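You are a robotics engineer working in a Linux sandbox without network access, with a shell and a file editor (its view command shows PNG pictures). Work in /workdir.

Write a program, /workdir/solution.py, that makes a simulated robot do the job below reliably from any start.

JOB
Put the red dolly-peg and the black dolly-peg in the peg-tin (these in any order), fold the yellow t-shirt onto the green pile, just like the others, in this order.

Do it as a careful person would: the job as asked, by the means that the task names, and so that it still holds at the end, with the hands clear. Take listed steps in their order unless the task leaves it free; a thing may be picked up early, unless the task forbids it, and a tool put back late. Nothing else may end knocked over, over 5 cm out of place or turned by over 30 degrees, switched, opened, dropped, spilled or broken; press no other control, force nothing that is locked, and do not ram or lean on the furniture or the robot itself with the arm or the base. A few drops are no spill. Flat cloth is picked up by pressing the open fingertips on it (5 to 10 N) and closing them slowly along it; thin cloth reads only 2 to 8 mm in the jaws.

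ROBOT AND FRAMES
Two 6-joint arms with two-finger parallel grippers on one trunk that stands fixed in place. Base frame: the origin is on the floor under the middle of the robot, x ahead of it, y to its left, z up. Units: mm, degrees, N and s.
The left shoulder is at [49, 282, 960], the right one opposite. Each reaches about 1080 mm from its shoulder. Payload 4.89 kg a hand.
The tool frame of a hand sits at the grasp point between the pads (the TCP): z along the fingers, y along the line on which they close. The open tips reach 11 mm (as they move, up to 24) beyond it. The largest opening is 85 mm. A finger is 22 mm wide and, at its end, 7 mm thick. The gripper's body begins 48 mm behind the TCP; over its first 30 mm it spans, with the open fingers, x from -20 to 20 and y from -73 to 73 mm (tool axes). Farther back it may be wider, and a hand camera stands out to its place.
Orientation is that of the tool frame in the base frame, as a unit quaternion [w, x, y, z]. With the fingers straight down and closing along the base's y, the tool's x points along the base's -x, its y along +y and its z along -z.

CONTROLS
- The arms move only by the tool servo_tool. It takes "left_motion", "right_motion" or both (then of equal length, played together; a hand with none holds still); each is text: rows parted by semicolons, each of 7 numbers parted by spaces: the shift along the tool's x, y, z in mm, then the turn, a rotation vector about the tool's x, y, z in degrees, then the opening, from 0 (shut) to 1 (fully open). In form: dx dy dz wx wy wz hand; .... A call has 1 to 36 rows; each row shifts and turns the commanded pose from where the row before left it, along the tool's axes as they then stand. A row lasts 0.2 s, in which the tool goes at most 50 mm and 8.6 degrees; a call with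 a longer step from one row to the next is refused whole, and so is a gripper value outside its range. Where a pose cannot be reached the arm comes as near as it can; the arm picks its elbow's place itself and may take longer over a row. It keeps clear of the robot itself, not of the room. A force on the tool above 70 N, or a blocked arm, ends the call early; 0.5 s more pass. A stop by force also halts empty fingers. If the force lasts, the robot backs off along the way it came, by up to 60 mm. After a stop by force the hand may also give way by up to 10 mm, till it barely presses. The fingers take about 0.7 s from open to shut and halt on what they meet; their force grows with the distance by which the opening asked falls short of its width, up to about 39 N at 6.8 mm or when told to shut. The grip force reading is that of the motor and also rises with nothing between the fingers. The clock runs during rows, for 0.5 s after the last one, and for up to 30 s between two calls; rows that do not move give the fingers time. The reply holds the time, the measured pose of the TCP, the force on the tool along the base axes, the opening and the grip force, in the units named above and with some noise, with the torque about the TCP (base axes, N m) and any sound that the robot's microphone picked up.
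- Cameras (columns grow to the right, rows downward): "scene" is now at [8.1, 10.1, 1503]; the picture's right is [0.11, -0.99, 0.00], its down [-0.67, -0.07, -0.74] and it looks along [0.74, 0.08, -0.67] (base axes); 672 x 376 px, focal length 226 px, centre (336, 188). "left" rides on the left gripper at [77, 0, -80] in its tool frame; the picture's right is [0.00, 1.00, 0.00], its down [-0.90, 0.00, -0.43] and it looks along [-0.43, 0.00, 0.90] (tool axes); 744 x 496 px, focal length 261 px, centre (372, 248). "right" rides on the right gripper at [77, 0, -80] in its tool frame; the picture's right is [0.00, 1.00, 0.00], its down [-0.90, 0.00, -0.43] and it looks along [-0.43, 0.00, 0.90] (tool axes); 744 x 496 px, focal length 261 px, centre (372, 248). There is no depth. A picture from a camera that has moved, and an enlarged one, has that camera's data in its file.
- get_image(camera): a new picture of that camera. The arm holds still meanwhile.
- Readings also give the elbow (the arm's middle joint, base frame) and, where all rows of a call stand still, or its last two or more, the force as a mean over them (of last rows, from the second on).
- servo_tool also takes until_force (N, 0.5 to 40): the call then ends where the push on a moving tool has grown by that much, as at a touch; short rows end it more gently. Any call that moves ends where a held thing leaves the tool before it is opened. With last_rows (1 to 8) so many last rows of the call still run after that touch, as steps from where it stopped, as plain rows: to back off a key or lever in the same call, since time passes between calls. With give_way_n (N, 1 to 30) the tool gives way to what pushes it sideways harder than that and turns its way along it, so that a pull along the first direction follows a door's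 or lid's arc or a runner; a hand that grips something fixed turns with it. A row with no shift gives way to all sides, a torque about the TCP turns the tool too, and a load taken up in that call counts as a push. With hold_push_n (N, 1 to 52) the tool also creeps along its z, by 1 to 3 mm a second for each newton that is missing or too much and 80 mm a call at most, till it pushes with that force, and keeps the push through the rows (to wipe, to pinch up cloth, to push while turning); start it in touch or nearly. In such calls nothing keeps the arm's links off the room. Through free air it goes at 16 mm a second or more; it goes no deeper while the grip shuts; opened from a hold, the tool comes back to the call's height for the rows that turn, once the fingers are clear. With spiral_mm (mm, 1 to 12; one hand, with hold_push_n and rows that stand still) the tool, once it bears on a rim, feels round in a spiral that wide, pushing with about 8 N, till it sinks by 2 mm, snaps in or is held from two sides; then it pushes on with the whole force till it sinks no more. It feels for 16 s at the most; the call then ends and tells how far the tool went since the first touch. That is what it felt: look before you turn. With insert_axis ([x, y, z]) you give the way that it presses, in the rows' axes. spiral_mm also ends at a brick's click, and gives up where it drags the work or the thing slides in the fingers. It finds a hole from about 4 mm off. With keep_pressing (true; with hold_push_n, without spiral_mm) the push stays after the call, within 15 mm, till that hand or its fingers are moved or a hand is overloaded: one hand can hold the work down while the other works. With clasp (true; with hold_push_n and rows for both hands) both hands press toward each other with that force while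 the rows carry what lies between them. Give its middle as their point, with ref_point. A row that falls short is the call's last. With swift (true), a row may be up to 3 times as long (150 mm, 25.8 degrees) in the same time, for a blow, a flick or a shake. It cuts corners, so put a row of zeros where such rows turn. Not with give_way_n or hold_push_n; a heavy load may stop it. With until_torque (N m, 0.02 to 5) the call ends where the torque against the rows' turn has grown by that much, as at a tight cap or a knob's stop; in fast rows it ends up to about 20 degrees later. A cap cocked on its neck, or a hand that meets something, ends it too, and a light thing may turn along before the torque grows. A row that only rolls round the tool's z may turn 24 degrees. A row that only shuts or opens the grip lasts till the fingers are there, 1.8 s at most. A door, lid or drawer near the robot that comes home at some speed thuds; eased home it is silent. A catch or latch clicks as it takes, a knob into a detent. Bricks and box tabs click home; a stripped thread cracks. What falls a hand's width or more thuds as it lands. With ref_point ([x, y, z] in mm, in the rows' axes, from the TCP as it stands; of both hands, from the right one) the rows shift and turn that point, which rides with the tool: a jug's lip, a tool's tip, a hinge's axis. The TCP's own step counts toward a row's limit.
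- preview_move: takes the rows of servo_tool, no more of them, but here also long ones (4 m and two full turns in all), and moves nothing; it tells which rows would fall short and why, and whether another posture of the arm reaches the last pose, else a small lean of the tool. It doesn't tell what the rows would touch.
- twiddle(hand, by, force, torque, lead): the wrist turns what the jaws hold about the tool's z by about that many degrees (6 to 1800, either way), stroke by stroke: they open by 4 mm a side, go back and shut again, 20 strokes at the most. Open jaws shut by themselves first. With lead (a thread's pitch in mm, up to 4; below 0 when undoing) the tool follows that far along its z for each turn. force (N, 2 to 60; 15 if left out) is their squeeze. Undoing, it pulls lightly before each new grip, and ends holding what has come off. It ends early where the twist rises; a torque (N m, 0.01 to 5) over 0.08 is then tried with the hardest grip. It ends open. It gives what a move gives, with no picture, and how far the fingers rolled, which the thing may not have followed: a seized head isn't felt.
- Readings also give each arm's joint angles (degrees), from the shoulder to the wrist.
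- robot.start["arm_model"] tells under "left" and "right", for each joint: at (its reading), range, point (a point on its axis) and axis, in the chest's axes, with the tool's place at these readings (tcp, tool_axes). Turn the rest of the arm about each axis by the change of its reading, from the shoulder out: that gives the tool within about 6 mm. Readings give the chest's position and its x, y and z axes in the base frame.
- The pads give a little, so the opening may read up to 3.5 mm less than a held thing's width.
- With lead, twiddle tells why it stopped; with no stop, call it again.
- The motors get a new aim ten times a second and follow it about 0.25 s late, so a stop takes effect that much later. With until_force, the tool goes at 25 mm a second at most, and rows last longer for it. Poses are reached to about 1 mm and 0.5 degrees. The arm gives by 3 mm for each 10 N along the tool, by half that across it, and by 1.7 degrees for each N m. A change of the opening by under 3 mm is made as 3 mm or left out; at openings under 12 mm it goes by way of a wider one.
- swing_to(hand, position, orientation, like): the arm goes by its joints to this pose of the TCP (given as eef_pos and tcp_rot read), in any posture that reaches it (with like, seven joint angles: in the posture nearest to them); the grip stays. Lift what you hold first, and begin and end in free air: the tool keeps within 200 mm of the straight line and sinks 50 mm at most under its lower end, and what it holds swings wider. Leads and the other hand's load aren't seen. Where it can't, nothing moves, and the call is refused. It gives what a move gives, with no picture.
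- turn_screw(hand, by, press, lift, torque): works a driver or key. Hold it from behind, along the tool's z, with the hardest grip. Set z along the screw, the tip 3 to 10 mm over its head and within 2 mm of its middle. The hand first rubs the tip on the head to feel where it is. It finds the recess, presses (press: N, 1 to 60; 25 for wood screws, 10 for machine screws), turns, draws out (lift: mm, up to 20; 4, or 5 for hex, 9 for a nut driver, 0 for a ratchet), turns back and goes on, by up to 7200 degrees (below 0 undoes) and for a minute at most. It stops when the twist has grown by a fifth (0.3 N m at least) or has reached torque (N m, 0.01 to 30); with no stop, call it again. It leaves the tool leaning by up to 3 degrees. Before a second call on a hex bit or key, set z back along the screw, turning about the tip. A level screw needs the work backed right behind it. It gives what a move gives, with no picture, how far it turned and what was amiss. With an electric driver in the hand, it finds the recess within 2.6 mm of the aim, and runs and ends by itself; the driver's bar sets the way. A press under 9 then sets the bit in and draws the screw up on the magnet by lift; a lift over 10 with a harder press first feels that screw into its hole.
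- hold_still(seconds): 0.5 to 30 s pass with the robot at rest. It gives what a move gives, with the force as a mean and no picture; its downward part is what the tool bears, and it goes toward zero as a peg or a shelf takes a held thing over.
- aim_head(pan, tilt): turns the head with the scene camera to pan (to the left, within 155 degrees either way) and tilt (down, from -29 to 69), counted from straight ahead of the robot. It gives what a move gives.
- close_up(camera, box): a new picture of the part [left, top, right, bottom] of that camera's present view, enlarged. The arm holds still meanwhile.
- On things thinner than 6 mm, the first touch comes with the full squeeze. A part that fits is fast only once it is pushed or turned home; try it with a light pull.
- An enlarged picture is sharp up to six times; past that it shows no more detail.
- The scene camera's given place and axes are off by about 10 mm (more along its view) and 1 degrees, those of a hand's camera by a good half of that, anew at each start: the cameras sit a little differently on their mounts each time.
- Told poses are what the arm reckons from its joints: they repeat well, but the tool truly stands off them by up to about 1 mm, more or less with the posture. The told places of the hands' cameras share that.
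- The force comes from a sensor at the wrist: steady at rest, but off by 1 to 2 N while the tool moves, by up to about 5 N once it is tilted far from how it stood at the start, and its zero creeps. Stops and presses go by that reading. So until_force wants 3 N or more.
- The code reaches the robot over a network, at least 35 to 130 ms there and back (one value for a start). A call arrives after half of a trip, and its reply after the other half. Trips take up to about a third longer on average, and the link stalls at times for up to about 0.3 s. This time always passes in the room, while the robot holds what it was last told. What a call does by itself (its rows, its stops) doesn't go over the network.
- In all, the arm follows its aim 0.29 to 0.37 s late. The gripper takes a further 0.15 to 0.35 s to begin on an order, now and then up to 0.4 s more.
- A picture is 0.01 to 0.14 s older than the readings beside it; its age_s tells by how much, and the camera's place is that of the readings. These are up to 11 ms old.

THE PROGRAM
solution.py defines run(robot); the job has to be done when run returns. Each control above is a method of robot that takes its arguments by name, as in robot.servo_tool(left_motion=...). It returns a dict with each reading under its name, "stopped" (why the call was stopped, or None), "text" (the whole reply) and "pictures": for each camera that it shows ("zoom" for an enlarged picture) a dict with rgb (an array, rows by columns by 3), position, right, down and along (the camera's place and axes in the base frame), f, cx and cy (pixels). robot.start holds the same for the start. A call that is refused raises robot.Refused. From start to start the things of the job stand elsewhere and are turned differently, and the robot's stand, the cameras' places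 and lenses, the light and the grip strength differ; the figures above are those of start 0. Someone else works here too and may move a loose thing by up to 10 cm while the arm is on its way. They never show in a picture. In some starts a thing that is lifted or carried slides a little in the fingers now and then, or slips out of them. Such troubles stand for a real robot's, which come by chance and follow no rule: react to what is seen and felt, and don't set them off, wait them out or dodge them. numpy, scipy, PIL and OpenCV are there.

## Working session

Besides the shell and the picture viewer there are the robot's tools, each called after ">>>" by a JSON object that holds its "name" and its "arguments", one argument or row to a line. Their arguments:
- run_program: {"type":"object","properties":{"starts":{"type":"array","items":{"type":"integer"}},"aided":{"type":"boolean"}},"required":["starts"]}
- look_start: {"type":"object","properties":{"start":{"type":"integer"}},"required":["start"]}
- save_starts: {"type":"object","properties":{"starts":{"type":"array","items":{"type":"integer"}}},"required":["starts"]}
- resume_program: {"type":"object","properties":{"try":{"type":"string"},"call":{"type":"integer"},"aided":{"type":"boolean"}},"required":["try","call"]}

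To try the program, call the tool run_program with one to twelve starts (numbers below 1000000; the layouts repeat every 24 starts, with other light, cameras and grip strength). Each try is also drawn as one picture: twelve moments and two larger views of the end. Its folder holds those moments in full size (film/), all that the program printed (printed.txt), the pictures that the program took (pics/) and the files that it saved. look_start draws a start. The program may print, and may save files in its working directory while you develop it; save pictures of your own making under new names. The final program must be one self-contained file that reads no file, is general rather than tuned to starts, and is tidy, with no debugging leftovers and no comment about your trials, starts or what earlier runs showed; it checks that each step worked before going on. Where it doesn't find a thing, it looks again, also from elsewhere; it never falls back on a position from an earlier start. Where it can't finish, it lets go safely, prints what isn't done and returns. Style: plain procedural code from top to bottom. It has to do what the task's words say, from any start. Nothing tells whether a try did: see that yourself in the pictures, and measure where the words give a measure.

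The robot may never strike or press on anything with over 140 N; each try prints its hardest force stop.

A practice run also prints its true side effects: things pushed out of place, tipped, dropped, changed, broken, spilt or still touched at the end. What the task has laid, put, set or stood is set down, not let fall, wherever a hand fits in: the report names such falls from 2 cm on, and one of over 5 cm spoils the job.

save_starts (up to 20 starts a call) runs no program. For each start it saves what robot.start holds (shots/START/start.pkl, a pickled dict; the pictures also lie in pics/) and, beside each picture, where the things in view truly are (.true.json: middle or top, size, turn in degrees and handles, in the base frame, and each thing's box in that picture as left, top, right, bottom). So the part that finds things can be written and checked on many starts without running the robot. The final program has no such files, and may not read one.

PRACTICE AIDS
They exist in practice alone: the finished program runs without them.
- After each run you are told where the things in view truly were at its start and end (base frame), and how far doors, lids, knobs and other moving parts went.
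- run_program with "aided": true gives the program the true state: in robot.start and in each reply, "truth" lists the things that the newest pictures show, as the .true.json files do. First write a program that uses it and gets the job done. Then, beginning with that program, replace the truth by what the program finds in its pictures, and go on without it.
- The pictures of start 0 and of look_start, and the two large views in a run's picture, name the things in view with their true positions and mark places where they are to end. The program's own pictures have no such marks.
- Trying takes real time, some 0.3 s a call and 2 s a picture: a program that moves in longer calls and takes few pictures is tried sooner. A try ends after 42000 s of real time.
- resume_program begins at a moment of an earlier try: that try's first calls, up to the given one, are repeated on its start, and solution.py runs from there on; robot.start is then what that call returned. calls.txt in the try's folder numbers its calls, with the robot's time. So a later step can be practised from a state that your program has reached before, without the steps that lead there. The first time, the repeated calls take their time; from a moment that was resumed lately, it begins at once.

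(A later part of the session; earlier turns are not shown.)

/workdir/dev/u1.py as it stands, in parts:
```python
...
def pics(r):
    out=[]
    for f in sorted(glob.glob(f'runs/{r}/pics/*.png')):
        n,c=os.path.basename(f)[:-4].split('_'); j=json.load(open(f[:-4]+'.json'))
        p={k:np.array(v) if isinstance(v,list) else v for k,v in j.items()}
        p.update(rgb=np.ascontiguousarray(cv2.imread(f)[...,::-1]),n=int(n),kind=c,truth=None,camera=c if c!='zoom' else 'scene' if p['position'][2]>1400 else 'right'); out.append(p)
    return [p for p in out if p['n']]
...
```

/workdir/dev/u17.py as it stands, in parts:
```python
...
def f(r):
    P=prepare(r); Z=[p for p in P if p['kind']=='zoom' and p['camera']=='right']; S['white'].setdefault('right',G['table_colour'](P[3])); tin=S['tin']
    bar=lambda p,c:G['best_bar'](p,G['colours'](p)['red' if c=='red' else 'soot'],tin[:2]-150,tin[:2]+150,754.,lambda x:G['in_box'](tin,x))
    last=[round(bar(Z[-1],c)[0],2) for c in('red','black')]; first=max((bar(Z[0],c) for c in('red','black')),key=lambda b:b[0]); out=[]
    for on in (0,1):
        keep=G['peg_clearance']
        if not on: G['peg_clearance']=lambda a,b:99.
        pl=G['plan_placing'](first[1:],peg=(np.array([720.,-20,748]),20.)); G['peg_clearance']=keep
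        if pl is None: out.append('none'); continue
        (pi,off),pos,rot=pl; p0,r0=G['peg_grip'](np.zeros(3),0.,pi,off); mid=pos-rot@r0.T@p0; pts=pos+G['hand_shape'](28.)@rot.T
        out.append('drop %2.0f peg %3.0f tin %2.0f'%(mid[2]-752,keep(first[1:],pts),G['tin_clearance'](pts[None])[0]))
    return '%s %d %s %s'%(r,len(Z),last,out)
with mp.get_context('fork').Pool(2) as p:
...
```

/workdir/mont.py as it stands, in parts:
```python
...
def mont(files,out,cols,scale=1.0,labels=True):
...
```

```bash
cd /workdir && ls runs/024_start180 runs/024_start180/film; sed -n 640,860p solution.py
```

```text
runs/024_start180:
calls.txt
film
film.png
pics
printed.txt
solution.py

runs/024_start180/film:
00_0s.png
01_23s.png
02_49s.png
03_81s.png
04_104s.png
05_131s.png
06_165s.png
07_209s.png
08_265s.png
09_350s.png
10_436s.png
11_519s.png
def box_distance(box, points):
    """How far points lie outside a box's outline; below zero inside it."""
    ahead = direction(box[2])
    local = np.abs((points[..., :2] - box[:2]) @ np.stack([ahead, leftward(ahead)], 1)) - (box[3:5] / 2 - 12.0)
    return np.linalg.norm(np.maximum(local, 0), axis=-1) + np.minimum(local.max(-1), 0) - 12.0


def tin_clearance(points):
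    """The least gap that each set of points keeps to the tin's floor and wall and to the pile."""
    tin, pile = S["tin"], S["pile"]
    height, inside = points[..., 2] - S["table"], -box_distance(tin, points) - 3.0
    wall = np.where(inside > 0, np.hypot(inside, np.maximum(height - tin[5], 0)), np.maximum(height - tin[5], inside))
    shirts = np.hypot(np.maximum(box_distance(pile, points), 0), np.maximum(height - pile[5], 0))
    return np.minimum(np.minimum(wall, shirts), 3 * (height - 4.0)).min(-1)


def peg_clearance(peg, points):
    """The least gap that each set of points keeps to a lying peg."""
    offsets, axis = points - peg[0], np.array([*direction(peg[1]), 0.0])
    along = np.clip(offsets @ axis, -PEG_LENGTH / 2, PEG_LENGTH / 2)
    return np.linalg.norm(offsets - along[..., None] * axis, axis=-1).min(-1) - PEG_WIDTH / 2


def peg_grip(middle, yaw, pitch, offset):
    """The tool pose that holds a lying peg at an offset along it, with the tips just clear of what it lies on."""
    rotation = spin(UP, yaw) @ spin([0, 1, 0], -pitch) @ tool(0.0)
    angle = np.radians(np.abs(pitch))
    depth = tip_reach(PEG_WIDTH) - (6.5 - 11.0 * np.sin(angle)) / np.cos(angle)
    along = spin(UP, yaw)[..., 0] * np.asarray(offset)[..., None]
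    return middle + along - rotation[..., 2] * np.asarray(depth)[..., None], rotation


def plan_placing(lying, peg=None, grip=None):
    """The grip (pitch, offset) and the tool pose that lay a peg low and clear in the tin, beside one lying there."""
    tin = S["tin"]
    random = np.random.default_rng(0)
    across = leftward(direction(tin[2]))
    across *= np.sign(across @ direction(outward("right", tin)))
    low = np.array([-25.0, -25.0, -35.0, -50.0, 1.0, -25.0, -22.0])
    high = np.array([25.0, 25.0, 35.0, 50.0, 32.0, 25.0, 22.0])
    if grip is not None:
        low[5:] = high[5:] = grip
    shape = hand_shape(PEG_WIDTH + 12)
    best = None
    for flip in (0.0, 180.0):
        samples = random.uniform(low, high, (2500, 7))
        for spread in (0.12, 0.06, 0.03, 0.0):
            lengthwise, sideways, turn, roll, gap, pitch, offset = samples.T
            yaw = tin[2] + flip + turn
            axis = spin(UP, yaw)[..., 0]
            middle = np.c_[tin[:2] + np.outer(lengthwise, direction(tin[2])) + np.outer(sideways, across),
                           S["table"] + 4.0 + PEG_WIDTH / 2 + gap]
            position, rotation = peg_grip(middle, yaw, pitch, offset)
            rolled = Rotation.from_rotvec(axis * roll[:, None], degrees=True).as_matrix()
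            position, rotation = middle + (rolled @ (position - middle)[..., None])[..., 0], rolled @ rotation
            stretch = np.minimum(reach_left("right", position, rotation), reach_left("right", position + 45 * UP, rotation))
            if peg is not None:
                picks = [reach_left("right", *peg_grip(peg[0], peg[1] + turned + 0 * yaw, pitch, offset)) for turned in (0, 180)]
                stretch = np.minimum(stretch, np.maximum(*picks) - 12.0)
            ends = middle[:, None] + axis[:, None] * np.array([-1.0, 1.0])[:, None] * (PEG_LENGTH / 2 - 4)
            gripper = position[:, None] + shape @ rotation.transpose(0, 2, 1)
            room = np.minimum(-box_distance(tin, ends).max(-1) - 13.0, tin_clearance(gripper))
            if lying is None:
                crowding = 0.1 * np.abs(sideways - 20.0)
            else:
                room = np.minimum(room, peg_clearance(lying, gripper) + 5.0)
                off_line = (ends[..., :2] - lying[0][:2]) @ leftward(direction(lying[1]))
                crowding = 0.2 * np.clip(22.0 - (off_line * np.sign(off_line.sum(-1))[:, None]).min(-1), 0, 25)
            merit = (np.minimum(room, 7.0) + 3.0 * np.minimum(room - 3.5, 0) + 2.0 * np.minimum(stretch - 5.0, 0) - crowding
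                     - 0.25 * gap - 0.6 * np.maximum(gap - 15.0, 0) - 0.05 * (np.abs(pitch) + np.abs(offset)) - 0.03 * np.abs(roll))
            order = np.argsort(-merit)[:25]
            k = order[0]
            if stretch[k] > 2 and room[k] > 2 and (best is None or merit[k] > best[0]):
                best = merit[k], (pitch[k], offset[k]), position[k], rotation[k]
            samples = np.clip(np.repeat(samples[order], 40, 0) + random.normal(size=(1000, 7)) * spread * (high - low), low, high)
    return best and best[1:]


def look_for_peg(colour):
    """Find a peg with the scene camera, else with the hands' cameras."""
    peg = find_peg(table_view(), colour)
    for hand in HANDS:
        if peg is None:
            peg = find_peg(hand_view(hand, (760.0, np.mean(S["edges"][1:]) + 220 * SIDE[hand]), 330.0), colour)
            withdraw([hand])
    return peg


def pick_peg(hand, colour, peg, grip):
    """Take a peg up from where a close look shows it; tell whether it is held."""
    for looks in range(4):
        poses = [peg_grip(peg[0], peg[1] + turned, *grip) for turned in (0.0, 180.0)]
        position, rotation = max(poses, key=lambda pose: min(reach_left(hand, *pose), 15) - 0.01 * abs(posture(hand, *pose)[1])
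                                 - 5 * looks * np.abs(pose[1] - S["aim"][hand][1]).sum())
        if reach_left(hand, position, rotation) < 3:
            return False
        hover = position + 75.0 * UP
        if looks and np.linalg.norm(hover - place(hand)) < 14.0:
            break
        move({hand: [(hover + 50 * UP * (place(hand)[2] > hover[2] + 60), rotation, 60.0), (hover, None, None)]}, speed=350.0)
        peg = find_peg(take(hand), colour, peg[0])
        if peg is None:
            return False
    else:
        return False
    move({hand: [(position + 45 * UP, rotation, 31.0), (position + 14 * UP, None, None)]}, speed=100.0)
    move({hand: (position, None, None)}, speed=25.0, until_force=6.0)
    set_opening({hand: 0.0})
    move({hand: (above(position, 95.0 + position[2] - S["table"] - 26), None, None)}, speed=120.0)
    return holds_peg(hand)


def holds_peg(hand):
    return 8.0 < grip_width(hand) < 22.0


def relay_peg(hand, colour, peg):
    """Bring a peg to where the right hand can take it in any grip."""
    other = find_peg(table_view(), "black" if colour == "red" else "red")
    spots = [np.array([x, S["pile"][1] + y]) for y in (270.0, 340.0) for x in (720.0, 790.0, 670.0)]
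    spots = [spot for spot in spots if other is None or np.linalg.norm(spot - other[0][:2]) > 110] or spots
    spot = min(spots, key=lambda spot: abs(spot[1]))
    spot = above((spot[0], max(spot[1], -120.0) if hand == "left" else spot[1]), PEG_WIDTH / 2)
    for pitch in (0.0, 15.0, 30.0):
        if max(reach_left(hand, *peg_grip(peg[0], peg[1] + turned, pitch, 0.0)) for turned in (0, 180)) > 15:
            break
    if pick_peg(hand, colour, peg, (pitch, 0.0)):
        position, rotation = peg_grip(spot, outward(hand, spot) / 2, pitch, 0.0)
        move({hand: [(position + 85 * UP, rotation, None), (position + 12 * UP, None, None)]}, speed=160.0)
        move({hand: (position, None, None)}, speed=25.0, until_force=4.0)
    set_opening({hand: 34.0})
    withdraw([hand])


def lay_peg_in_tin(lying, grip):
    """Carry the held peg to the tin, as it now stands, and let go of it on the tin's floor; tell whether that was done."""
    for attempt in range(3):
        plan = plan_placing(lying, grip=grip)
        if plan is None:
            raise GiveUp("the tin is out of reach")
        position, rotation = plan[1:]
        back = np.array([*direction(outward("right", position)), 0.0])
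        if attempt == 0:
            move({"right": (np.array([*(position - 230 * back)[:2], S["table"] + 130]), rotation, None)}, speed=200.0)
        if not holds_peg("right"):
            return False
        seen = find_box(take("right"), "blue")
        if seen is None or np.linalg.norm(seen[:2] - S["tin"][:2]) < 12:
            break
        S["tin"] = seen
    move({"right": [(position + 80 * UP - 25 * back, rotation, None), (position + 45 * UP, None, None)]}, speed=160.0)
    if not holds_peg("right"):
        return False
    move({"right": (position, None, None)}, speed=25.0, until_force=4.0)
    set_opening({"right": PEG_WIDTH + 12})
    move({"right": [(place("right") + 45 * UP, None, None), (position + 110 * UP - 60 * back, None, None)]}, speed=100.0)
    return True


def look_into_tin(wanted):
    """Look into the tin from close by; return those of the wanted pegs that lie there, as (middle, heading) by colour."""
    tin = S["tin"]
    spot = above(tin[:2] - 150 * direction(outward("right", tin)), 230.0)
    move({"right": (spot, leant_tool("right", spot, outward("right", spot)), FULL_OPENING)}, speed=350.0)
    picture = take("right", np.concatenate([box_outline(tin, -20.0), box_outline(tin, 70.0)]))
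    bars = {colour: best_bar(picture, colours(picture)["red" if colour == "red" else "soot"], tin[:2] - 150, tin[:2] + 150,
                             S["table"] + 14.0, lambda cells: in_box(tin, cells)) for colour in wanted}
    return {colour: bar[1:] for colour, bar in bars.items() if bar[0] > 0.5}


def wipe_fingers():
    """If a peg's slot is wedged on a finger of the right hand, so that it cannot shut, strip the peg off on the table."""
    for pitch in (22.0, -22.0, 30.0, -30.0):
        set_opening({"right": 0.0})
        if grip_width("right") < 2.0:
            return
        way = [tips_at((740.0, S["pile"][1] + 300.0 + np.sign(pitch) * along), height, tool(90.0, pitch), FULL_OPENING)
               for along, height in ((-40, 110.0), (-40, 4.0), (40, 4.0), (40, 110.0))]
        travel({"right": way[0]})
        move({"right": way[1:]}, speed=110.0)


def put_pegs_in_tin(done):
    """Put both pegs in the tin, and keep a list of the colours of those that are there."""
    order, lying = list(PEG_COLOURS), None
    for _ in range(10):
        waiting = [colour for colour in order if colour not in done]
        if not waiting:
            break
        colour, placed = waiting[0], list(done)
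        seen = find_box(table_view(), "blue")
        S["tin"] = S["tin"] if seen is None else seen
        peg = look_for_peg(colour)
        if peg is not None:
            plan = plan_placing(lying, peg=peg)
            if plan is None:
                relay_peg("left" if peg[0][1] > 0 else "right", colour, peg)
                continue
            if pick_peg("right", colour, peg, plan[0]) and lay_peg_in_tin(lying, plan[0]):
                placed.append(colour)
        order.reverse()
        if peg is not None and colour not in placed:
            withdraw(["right"])
            continue
        inside = look_into_tin(done + [colour])
        unseen = [other for other in placed if other not in inside]
        if unseen:
            wipe_fingers()
        withdraw(["right"])
        done[:] = list(inside) + [other for other in unseen if find_peg(table_view(), other) is None]
        lying = next(iter(inside.values()), None)


# ---------------------------------------------------------------- seeing the shirt

CELL = 2.0
BODY_WIDTH, BODY_LENGTH = 316.0, 438.0


def cloth_pixels(picture):
    """The pixels that show the yellow shirt, with its print."""
```

```bash
cd /workdir && ./build.sh >/dev/null 2>&1; cat build.sh; cat final.sh; head -20 dev/t8b.py; md5sum solution.py
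```

```text
#!/bin/sh
cd /workdir; cat src/*.py dev/dbg.py dev/$1.py > solution.py; python3 -c "import ast;ast.parse(open('solution.py').read())"; python3 -m pyflakes solution.py 2>/dev/null; wc -l solution.py
#!/bin/sh
cd /workdir; cat src/*.py | grep -vE '^\s*(say|tag|dev_look)\(' > solution.py; python3 dev/lint.py; python3 -c "import ast;ast.parse(open('solution.py').read())"; grep -nE 'LOG|say\(|tag\(|dev_|truth|open\(' solution.py; wc -l solution.py; awk 'length>135' solution.py | wc -l; md5sum solution.py
import sys; sys.path.insert(0,'dev')
from tools import *
G={}; exec(''.join(open(f).read() for f in sorted(glob.glob('src/*.py'))),G); S=G['S']
def setup(p,r=None):
    S.update(mount=p['mount'],white=p['white'],table=740.0)
    if r:
        l=[l for l in open(f'runs/{r}/log.txt') if 'edges' in l][0]
        import re; v=[np.array(eval(x)) for x in re.findall(r'\[[^\]]*\]',l)[:3]]; S.update(edges=tuple(v[0]),tin=v[1],pile=v[2])
def top(p,low,high,z=743.,step=1.0,truth=True):
    cells=G['grid'](low,high,step); im=np.clip(G['from_above'](p,p['rgb'],cells,z)*150/S['white'].get(p['camera'],np.array([165,155,140.])),0,255).astype(np.uint8)[::-1,::-1,::-1].copy()
    t=[t for t in p['truth'] or [] if 'yellow' in t['name']]
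    if t and truth:
        for c in t[0]['own_corners']+[t[0]['neck']]: cv2.circle(im,(int((high[1]-c[1])/step),int((high[0]-c[0])/step)),3,(0,0,255),-1)
    return im
if __name__=='__main__':
    ims=[]
    for r in ('008_start3','008_start5','008_start13'):
        D=load(r); ps=[p for p in D['pics'] if p['camera']!='scene'][-2:]
        for p in ps: setup(p); ims.append(top(p,(580,-270),(1100,290)))
        p=[p for p in D['pics'] if p['tag'].startswith('hold') and p['camera']=='left'][-1]; ims.append(bgr(p)[:,92:652])
2889bf194783c24330f04903504cfc90  solution.py
```

```bash
cd /workdir && ./final.sh && cmp solution.py runs/024_start180/solution.py && cmp solution.py dev/bak024/solution.py && echo identical-to-run-024; (timeout 500 python3 dev/u1.py 24; timeout 400 python3 dev/u2.py 24) 2>&1 | tail -60
```

```text
unused globals []
1838 solution.py
0
a32b460c547ddc369b0fa97bd785d533  solution.py
identical-to-run-024
024_start168 (np.float64(590.0), np.float64(-705.0), np.float64(705.0)) [ 757. -358.  -12.  198.  170.   40.]
024_start170 (np.float64(590.0), np.float64(-700.0), np.float64(705.0)) [ 791. -301.    4.  200.  170.   40.]
024_start171 (np.float64(590.0), np.float64(-605.0), np.float64(800.0)) [ 768. -292.   -6.  198.  170.   40.]
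024_start172 (np.float64(590.0), np.float64(-700.0), np.float64(705.0)) [ 785. -327.   -1.  200.  170.   40.]
024_start173 (np.float64(590.0), np.float64(-805.0), np.float64(600.0)) [ 840. -488.   16.  202.  167.   39.]
024_start174 (np.float64(590.0), np.float64(-805.0), np.float64(605.0)) [ 792. -425.  -26.  198.  171.   40.]
024_start177 (np.float64(590.0), np.float64(-1000.0), np.float64(400.0)) [ 822. -710.  -12.  201.  170.   37.]
024_start180 (np.float64(590.0), np.float64(-700.0), np.float64(700.0)) [ 816. -399.   17.  202.  168.   39.]
024_start184 (np.float64(590.0), np.float64(-700.0), np.float64(700.0)) [ 785. -291.   20.  202.  169.   39.]
024_start188 (np.float64(590.0), np.float64(-610.0), np.float64(805.0)) [ 840. -180.  -19.  201.  170.   40.]
024_start189 (np.float64(590.0), np.float64(-710.0), np.float64(705.0)) [ 781. -255.   24.  202.  169.   40.]
024_start191 (np.float64(590.0), np.float64(-605.0), np.float64(805.0)) [ 770. -225.   25.  202.  169.   40.]
024_start168 laid #217 pile 214x183 across -89 95 along -103 (median -101) 119 print 3
      end size 216 x 183  turn -14 (home -12) h50/90 [28. 32.]
024_start170 laid #207 pile 213x181 across -96 97 along -104 (median -102) 116 print 4
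      end size 212 x 192  turn 2 (home 4) h50/90 [26. 30.]
024_start171 laid #212 pile 212x182 across -93 98 along -119 (median -113) 116 print 5
      end size 216 x 190  turn -0 (home -6) h50/90 [28. 38.]
024_start172 laid #208 pile 213x182 across -97 97 along -112 (median -109) 110 print 1
      end size 208 x 192  turn -4 (home -1) h50/90 [26. 30.]
024_start173 laid #354 pile 214x181 across -88 92 along -105 (median -102) 112 print 1
      end size 217 x 179  turn 15 (home 16) h50/90 [26. 32.]
024_start174 laid #204 pile 213x182 across -92 97 along -104 (median -102) 117 print 4
      end size 215 x 187  turn -24 (home -26) h50/90 [26. 30.]
024_start177 laid #198 pile 214x185 across -97 91 along -111 (median -108) 109 print -9
      end size 213 x 187  turn -8 (home -12) h50/90 [26. 32.]
024_start180 laid #305 pile 213x185 across -95 102 along -105 (median -104) 118 print 6
      end size 213 x 195  turn 18 (home 17) h50/90 [26. 30.]
024_start184 laid #203 pile 213x184 across -91 92 along -109 (median -105) 115 print -3
      end size 212 x 181  turn 21 (home 20) h50/90 [28. 30.]
024_start188 laid #233 pile 215x182 across -91 93 along -115 (median -109) 113 print 4
      end size 223 x 182  turn -14 (home -19) h50/90 [26. 30.]
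024_start189 laid #202 pile 214x184 across -91 96 along -112 (median -110) 112 print 2
      end size 214 x 183  turn 22 (home 24) h50/90 [26. 32.]
024_start191 laid #203 pile 214x183 across -91 91 along -111 (median -107) 121 print 6
      end size 224 x 180  turn 21 (home 25) h50/90 [24. 32.]
```

View /workdir/v/a.png

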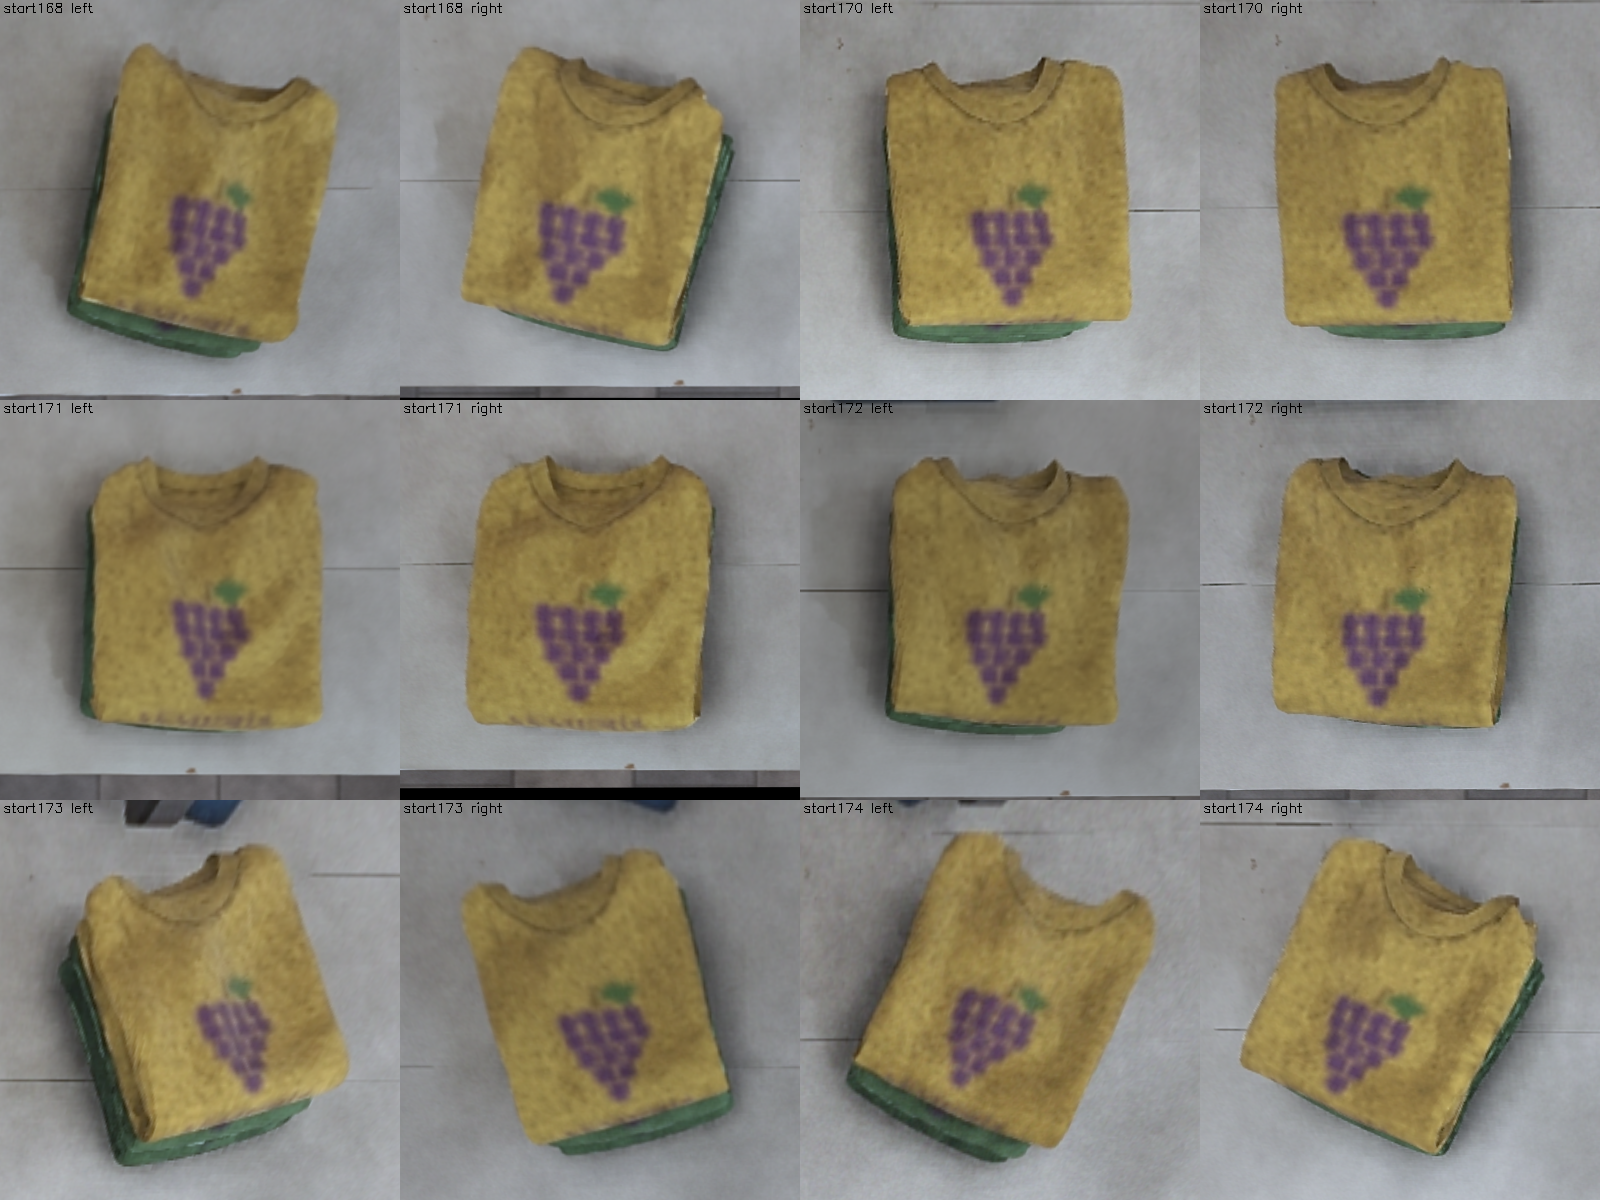

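View /workdir/v/b.png

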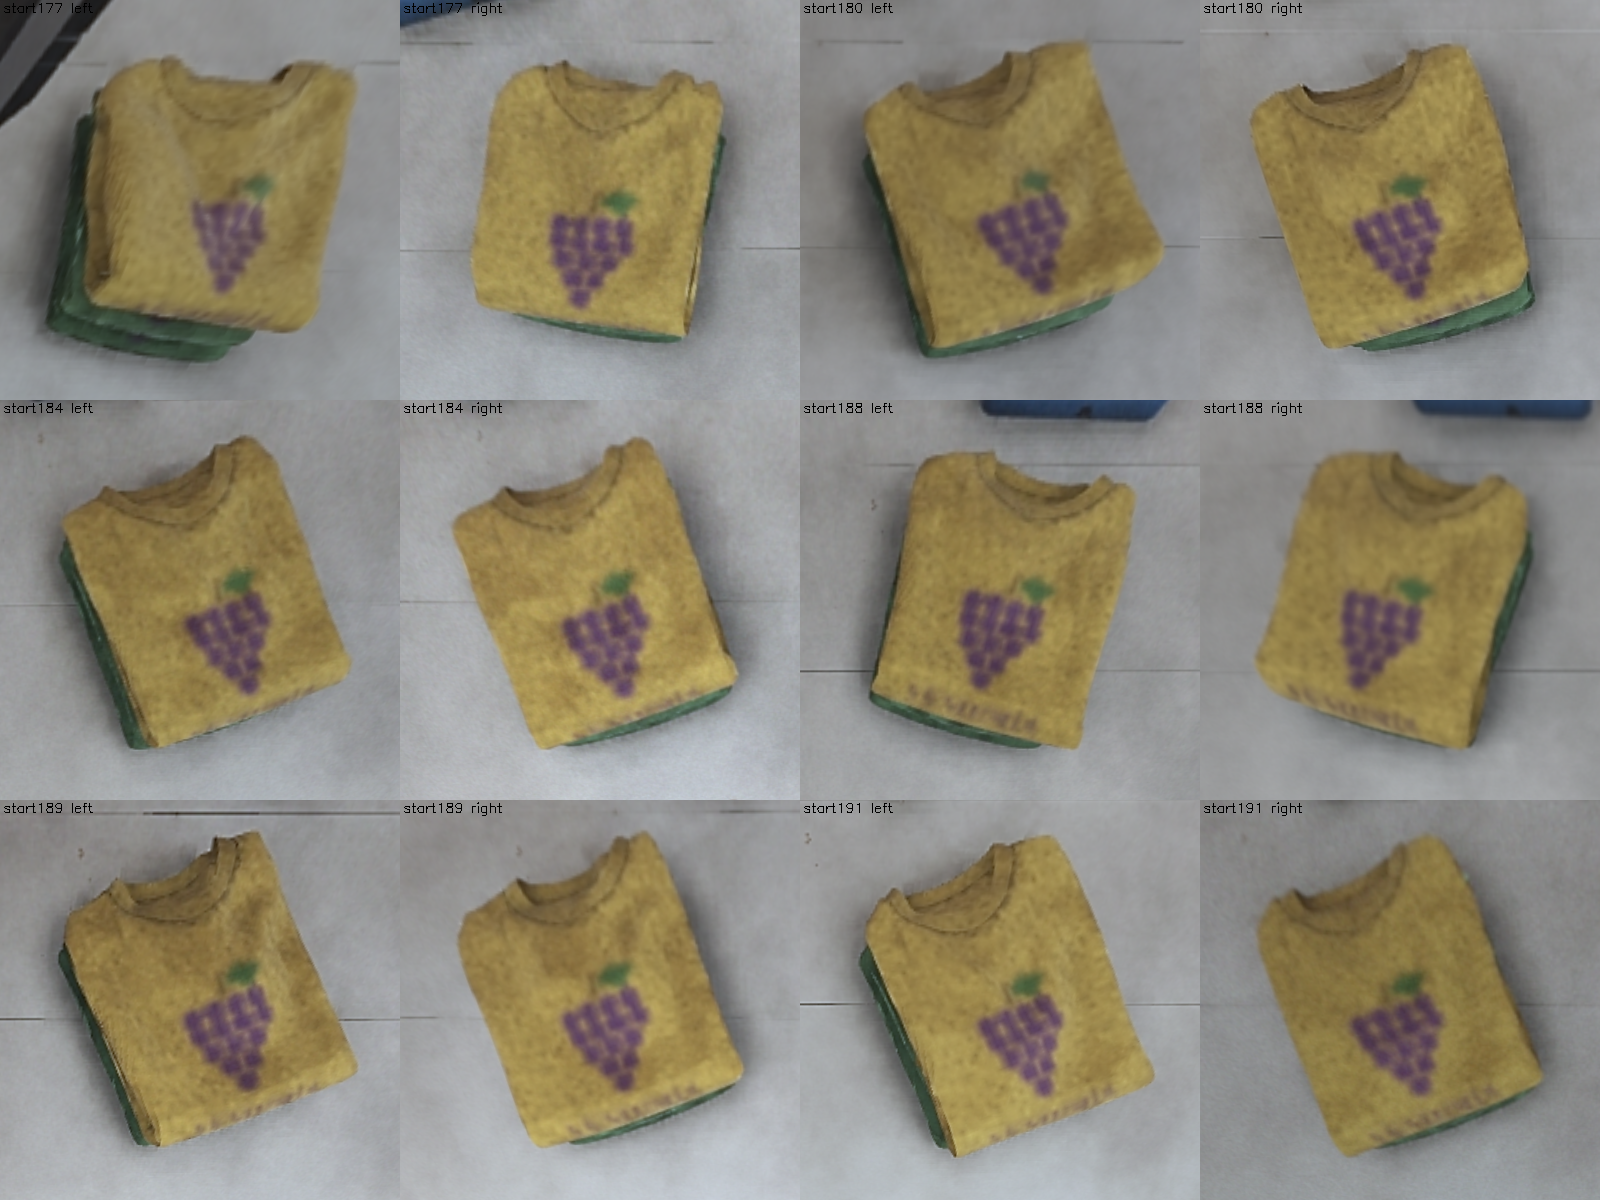

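```bash
cd /workdir && cat dev/u4.py dev/u7.py dev/u10.py; timeout 300 python3 dev/u4.py 24 2>&1 | tail -40
```

```text
from u1 import *
from scipy.optimize import minimize
# fit the two green shirts to the green that shows in the last pair of pictures; compare the yellow outline with them
def silhouette(p,pose,z0,z1,k=3):
    box=np.array([*pose,SZ[0],SZ[1],0.]); pts=G['project'](p,np.concatenate([G['box_outline'](box,z) for z in (z0,z1)]))
    return cv2.convexHull(pts.astype(np.float32))[:,0]
def inside(h,px):
    e=np.roll(h,-1,0)-h; n=np.c_[-e[:,1],e[:,0]]; n/=np.linalg.norm(n,axis=1)[:,None]+1e-9
    if ((h.mean(0)-h)*n).sum()<0: n=-n
    return (px@n.T-(h*n).sum(1)).min(1)
SZ=(211.,176.)
def fit(pair,seen,turn):
    c=G['rectangle'](seen['outline'])[0]; data=[]
    for p in pair:
        m=G['colours'](p); y=G['morph'](G['cloth_pixels'](p),cv2.MORPH_DILATE,1); h=cv2.convexHull(G['project'](p,np.concatenate([G['box_outline'](np.array([*c,turn,290,260,0]),z) for z in(0,45)])).astype(np.float32))
        roi=np.zeros(y.shape,np.uint8); cv2.fillConvexPoly(roi,h.astype(np.int32),1); use=(roi>0)&~y&G['clear_pixels'](p)&(m['green']|(m['light']>.33))
        data.append((p,np.argwhere(use)[:,::-1].astype(float),m['green'][use]))
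    def cost(v):
        u,l=v[:3],v[:3]+v[3:]; t=0
        for p,px,g in data:
            d=np.maximum(inside(silhouette(p,u,24,39),px),inside(silhouette(p,l,4,18),px)); t+=np.abs(np.clip(d/1.5+.5,0,1)-g).sum()
        return t+.08*(v[3:]**2*(1,1,4)).sum()+.01*((v[:2]-c)**2).sum()
    best=min((minimize(cost,[*c,turn+d,0,0,0],method='Powell',options=dict(xtol=.1,ftol=1e-3)) for d in(-5,0,5)),key=lambda f:f.fun)
    return best.x
def report(seen,pose):
    loc=G['to_shirt']([*pose,0.],seen['outline']); mid=loc[np.abs(loc[:,0])<60]
    sides=[np.median(loc[(np.abs(loc[:,1])<75)&(s*loc[:,0]>0),0]) for s in(-1,1)]
    return 'sides %4.0f %3.0f (most %4.0f %3.0f) fold %4.0f (most %4.0f) collar %3.0f skew %2.0f'%(*sides,loc[:,0].min(),loc[:,0].max(),np.median(mid[mid[:,1]<0,1]),loc[:,1].min(),loc[:,1].max(),G['wrap'](G['measure_folded'](seen,pose[2],60.)[2]-pose[2]))
def one(r):
    if os.path.exists(f'runs/{r}/pics.pkl'):
        import t9; D,st=t9.stages(r); home=[s for s in st if s[0]['tag']=='home']
        if not home: return ''
        pair=home[-1]; setup(pair[0],r); g=sorted([t for t in pair[0]['truth']+pair[1]['truth'] if 'folded' in t['name']],key=lambda t:-t['centre'][2])
    else: pair=pairs(prepare(r))[-1]; g=[t for t in [dict(centre=(743,-506,771),yaw=-90)] if r=='018_start138']
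    seen=G['describe'](pair,14.,42.); turn=G['measure_folded'](seen,S['pile'][2],60.)[2]; v=fit(pair,seen,turn)
    out='%s upper: %s | lower %s'%(r,report(seen,v[:3]),v[3:].round())
    if g and g[0]['centre'][2]>765: out+='\n%s  true: %s'%(' '*len(r),report(seen,[*g[0]['centre'][:2],g[0]['yaw']+90]))
    return out
if __name__=='__main__':
    with mp.get_context('fork').Pool(2) as p:
        for x in p.map(one,[r for n in sys.argv[1:] for r in runs(int(n))],1):
            if x: print(x)
from u1 import *
# enlarged raw views of the pile in the last pairs of a run (the camera nearer to the pile and the other)
r=sys.argv[1]; n=int(sys.argv[2]); P=prepare(r); st=pairs(P)[-n:]; ims=[]
for pair in st:
    px=lambda p:G['ndimage'].binary_fill_holes(G['morph'](G['colours'](p)['green'],cv2.MORPH_CLOSE,2))
    m=G['footprint'](pair,30.,px)
    b=green_box(pair)
    c=b[0] if b is not None else G['rectangle'](G['describe'](pair,14.,42.)['outline'])[0]
    for p in pair:
        im=top(p,c-165,c+164.99,z=775.,step=1.1,truth=False); im=np.clip(255*(im/255.)**.7,0,255).astype(np.uint8)
        cv2.putText(im,r[4:]+' #%d'%p['n'],(3,12),0,.45,(0,0,0)); ims.append(im)
mont(ims,sys.argv[3],6)
import sys; sys.path.insert(0,'dev')
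from u1 import *
# replay the pile's moves of an unaided run from its pictures
def replay(r,show=True):
    P=prepare(r); st=pairs(P); base=dict(S); keep={k:G[k] for k in('look_down','travel','move','say')}
    ym=lambda s:(s[0]['position'][1]+s[1]['position'][1])/2
    boxes=[green_box(s) for s in st]
    lays=[k for k in range(2,len(st)) if boxes[k] is None and boxes[k-2] is not None and abs(G['wrap'](boxes[k-2][3],180))<20 and G['footprint'](st[k],56.) is not None
          and np.linalg.norm(G['table_cells']()[G['footprint'](st[k],56.)].mean(0)-boxes[k-2][0])<45 and abs(ym(st[k])-boxes[k-2][0][1])<25]
    lay=lays[-1]
    while lay-1 in lays: lay-=1
    for k0 in range(lay-10,lay-2):
        if boxes[k0] is None: continue
        S.clear(); S.update(base); S['pile']=np.array([*boxes[k0][0],base['pile'][2],*base['pile'][3:]]); pos=[k0]; ev=[]
        def look_down(m):
            s=st[pos[0]]; pos[0]+=1
            if abs(ym(s)-m)>45: raise IndexError
            ev.append(('look',s)); return s
        G.update(look_down=look_down,travel=lambda g:0,move=lambda w,**k:ev.append(('move',w)),say=lambda *a:ev.append(a))
        try:
            S['home']=base['pile'].copy()
            for _ in range(6):
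                G['look_at_pile']()
                if pos[0]<lay-1 and abs(G['wrap'](boxes[pos[0]][3]-boxes[pos[0]-1][3],180))<15 and np.linalg.norm(boxes[pos[0]][0]-boxes[pos[0]-1][0])>15: S['pile']=np.array([*boxes[pos[0]][0],*S['pile'][2:]])
                else: break
            G['face_pile'](180.)
            if pos[0]!=lay-1: continue
            pos[0]=lay+1; S['covered']=True; ev.append(('laid',))
            G['look_at_pile']()
            if abs(G['wrap'](S['home'][2]-S['pile'][2]))>15: G['face_pile'](S['home'][2])
        except (IndexError,TypeError,G['GiveUp']) as e:
            if not any(x[0]=='laid' for x in ev): continue
        G.update(keep); return ev
    G.update(keep); return []
def text(r):
    out=[r]
    for e in replay(r):
        if e[0]=='look': out.append('   #%d'%e[1][0]['n'])
        if e[0]=='pile': last=e[1][2]; out[-1]+=' %s'%np.round(e[1]).astype(int)
        if e[0]=='cage': out.append('      stroke %.0f inward %.0f tilt %s %s'%(*e[2:5],'ENDS' if abs(G['wrap'](e[3]-last,180))<45 else 'sides'))
        if e[0]=='laid': out.append('   laid')
        if e[0]=='move' and len(e[1])==2:
            for h,w in e[1].items():
                out[-1]+='  %s: cam %s'%(h[0],'up' if w[1][1][2,0]>0 else 'down')
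    return '\n'.join(out)
G['LOG']=dict(truth=None)
if __name__=='__main__':
    with mp.get_context('fork').Pool(2) as p:
        for x in p.map(text,sys.argv[1:] if '_' in sys.argv[1] else runs(int(sys.argv[1])),1): print(x)
024_start168 upper: sides  -91  85 (most  -95  93) fold  -95 (most -103) collar 117 skew  4 | lower [-4. -1. -0.]
024_start170 upper: sides  -91  96 (most  -94  98) fold -100 (most -103) collar 110 skew  0 | lower [-6.  0. -1.]
024_start171 upper: sides  -92  91 (most  -95  95) fold -107 (most -112) collar 103 skew -1 | lower [ 3.  0. -1.]
024_start172 upper: sides  -94  94 (most  -97  95) fold -104 (most -106) collar 102 skew  1 | lower [-1. -1. -1.]
024_start173 upper: sides  -85  90 (most  -88  91) fold -100 (most -104) collar 114 skew -1 | lower [-5. -3. -1.]
024_start174 upper: sides  -93  87 (most  -99  97) fold -101 (most -108) collar 114 skew  4 | lower [ 0. -0. -0.]
024_start177 upper: sides  -99  85 (most -103  90) fold -103 (most -108) collar 112 skew  4 | lower [-1. -4.  2.]
024_start180 upper: sides  -92 100 (most  -94 102) fold  -99 (most -104) collar 109 skew -1 | lower [-4. -4. -1.]
024_start184 upper: sides  -87  90 (most  -89  93) fold -101 (most -105) collar 108 skew  1 | lower [-1. -1.  0.]
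024_start188 upper: sides  -92  86 (most  -96  89) fold -105 (most -111) collar 111 skew  1 | lower [-2.  1. -1.]
024_start189 upper: sides  -86  95 (most  -89  97) fold -105 (most -108) collar 106 skew  2 | lower [-2.  1.  2.]
024_start191 upper: sides  -87  89 (most  -89  91) fold -105 (most -111) collar 113 skew -0 | lower [-2. -1.  0.]
```

```bash
cd /workdir && cat > dev/u11.py <<'E'
from u1 import *
P=pics('024_start180'); ims=[]
for p in P:
    if 25<=p['n']<=60:
        im=cv2.resize(np.ascontiguousarray(p['rgb'][...,::-1]),(480,320)); cv2.putText(im,'%d %s %s'%(p['n'],p['kind'],np.round(p['position']).astype(int)),(3,14),0,.5,(0,0,255),1); ims.append(im)
mont(ims,'v/c.png',4)
E
python3 dev/u11.py; cat runs/024_start180/pics/030_left.json; echo; sed -n 26,36p runs/024_start180/calls.txt; grep -n "def withdraw" -A22 solution.py; grep -n "^def move" -A60 solution.py
```

```text
{"position": [830.2, 121.8, 920.6], "right": [0.6282, 0.778, -0.0015], "down": [0.7021, -0.5661, 0.432], "along": [0.3353, -0.2724, -0.9019], "f": 260.6, "cx": 372.0, "cy": 248.0, "age_s": 0.019}
26 27.9 s servo_tool
27 27.9 s get_image
28 29.7 s servo_tool
29 31.2 s servo_tool
30 32.6 s servo_tool
31 34.1 s servo_tool
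32 37.1 s servo_tool
33 38.5 s servo_tool
34 40.0 s servo_tool
35 43.0 s servo_tool
36 43.0 s close_up
225:def withdraw(hands, height=150.0):
226-    """Raise hands straight up and park them."""
227-    ways = {}
228-    for hand in hands:
229-        lifted = place(hand)
230-        lifted[2] = max(lifted[2], S["table"] + height)
231-        ways[hand] = [(lifted, None, None), parked(hand)]
232-    move(ways, speed=450.0)
233-
234-
235-def travel(goals):
236-    """Bring the hands through free air to a waypoint each, one after the other where the arms would meet."""
237-    stay = dict.fromkeys(HANDS, (None, None, None))
238-    for attempt in range(3):
239-        lifted = {}
240-        for hand in HANDS:
241-            rise = max(S["table"] + 170.0 - place(hand)[2], 0.0)
242-            lifted[hand] = (place(hand) + [*-0.3 * rise * direction(outward(hand, place(hand))), rise], None, None)
243-        orders = [[goals]] + [[{hand: goals[hand]}, goals] for hand in HANDS]
244-        orders += [[{hand: parked(hand)}, {hand: parked(hand), OTHER[hand]: goals[OTHER[hand]]}, goals] for hand in HANDS]
245-        best = -np.inf, None
246-        for order in orders[3 * (attempt > 0):]:
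247-            rows = path({hand: [lifted[hand]] + [{**stay, **step}[hand] for step in order] for hand in HANDS}, 400.0)
211:def move(ways, speed=220.0, **options):
212-    return play(path(ways, speed), **options)
213-
214-
215-def set_opening(openings):
216-    """Open or shut fingers where the hands stand."""
217-    return play({hand: [(*S["aim"][hand][:2], opening)] for hand, opening in openings.items()})
218-
219-
220-def parked(hand):
221-    """A waypoint beside the robot, out of the scene camera's view of the table."""
222-    return np.array([540.0, 610.0 * SIDE[hand], 1130.0]), tool(0.0), None
223-
224-
225-def withdraw(hands, height=150.0):
226-    """Raise hands straight up and park them."""
227-    ways = {}
228-    for hand in hands:
229-        lifted = place(hand)
230-        lifted[2] = max(lifted[2], S["table"] + height)
231-        ways[hand] = [(lifted, None, None), parked(hand)]
232-    move(ways, speed=450.0)
233-
234-
235-def travel(goals):
236-    """Bring the hands through free air to a waypoint each, one after the other where the arms would meet."""
237-    stay = dict.fromkeys(HANDS, (None, None, None))
238-    for attempt in range(3):
239-        lifted = {}
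240-        for hand in HANDS:
241-            rise = max(S["table"] + 170.0 - place(hand)[2], 0.0)
242-            lifted[hand] = (place(hand) + [*-0.3 * rise * direction(outward(hand, place(hand))), rise], None, None)
243-        orders = [[goals]] + [[{hand: goals[hand]}, goals] for hand in HANDS]
244-        orders += [[{hand: parked(hand)}, {hand: parked(hand), OTHER[hand]: goals[OTHER[hand]]}, goals] for hand in HANDS]
245-        best = -np.inf, None
246-        for order in orders[3 * (attempt > 0):]:
247-            rows = path({hand: [lifted[hand]] + [{**stay, **step}[hand] for step in order] for hand in HANDS}, 400.0)
248-            gap = arms_gap(*([arm_balls(hand, *row[:2]) for row in rows[hand][min(2, len(rows[hand]) - 1):]] for hand in HANDS))
249-            best = max(best, (gap, rows), key=lambda pair: pair[0])
250-            if gap > 16:
251-                break
252-        if not play(best[1]):
253-            return
254-    raise GiveUp("an arm is held up")
255-
256-
257-def tip_reach(opening):
258-    """How far the fingertips stand out beyond the TCP at an opening."""
259-    return np.sqrt(57.0 ** 2 - (opening / 2 - 5.5) ** 2) - 32.8
260-
261-
262-def begin(robot):
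263-    S.clear()
264-    S.update(robot=robot, table=740.0, covered=False, white={}, whole={},
265-             mount={camera: np.zeros(6) for camera in (*HANDS, "scene")})
266-    note(robot.start)
267-    S["aim"] = {hand: (*measured(hand), min(grip_width(hand), FULL_OPENING)) for hand in HANDS}
268-
269-
270-# ---------------------------------------------------------------- pictures
271-
```

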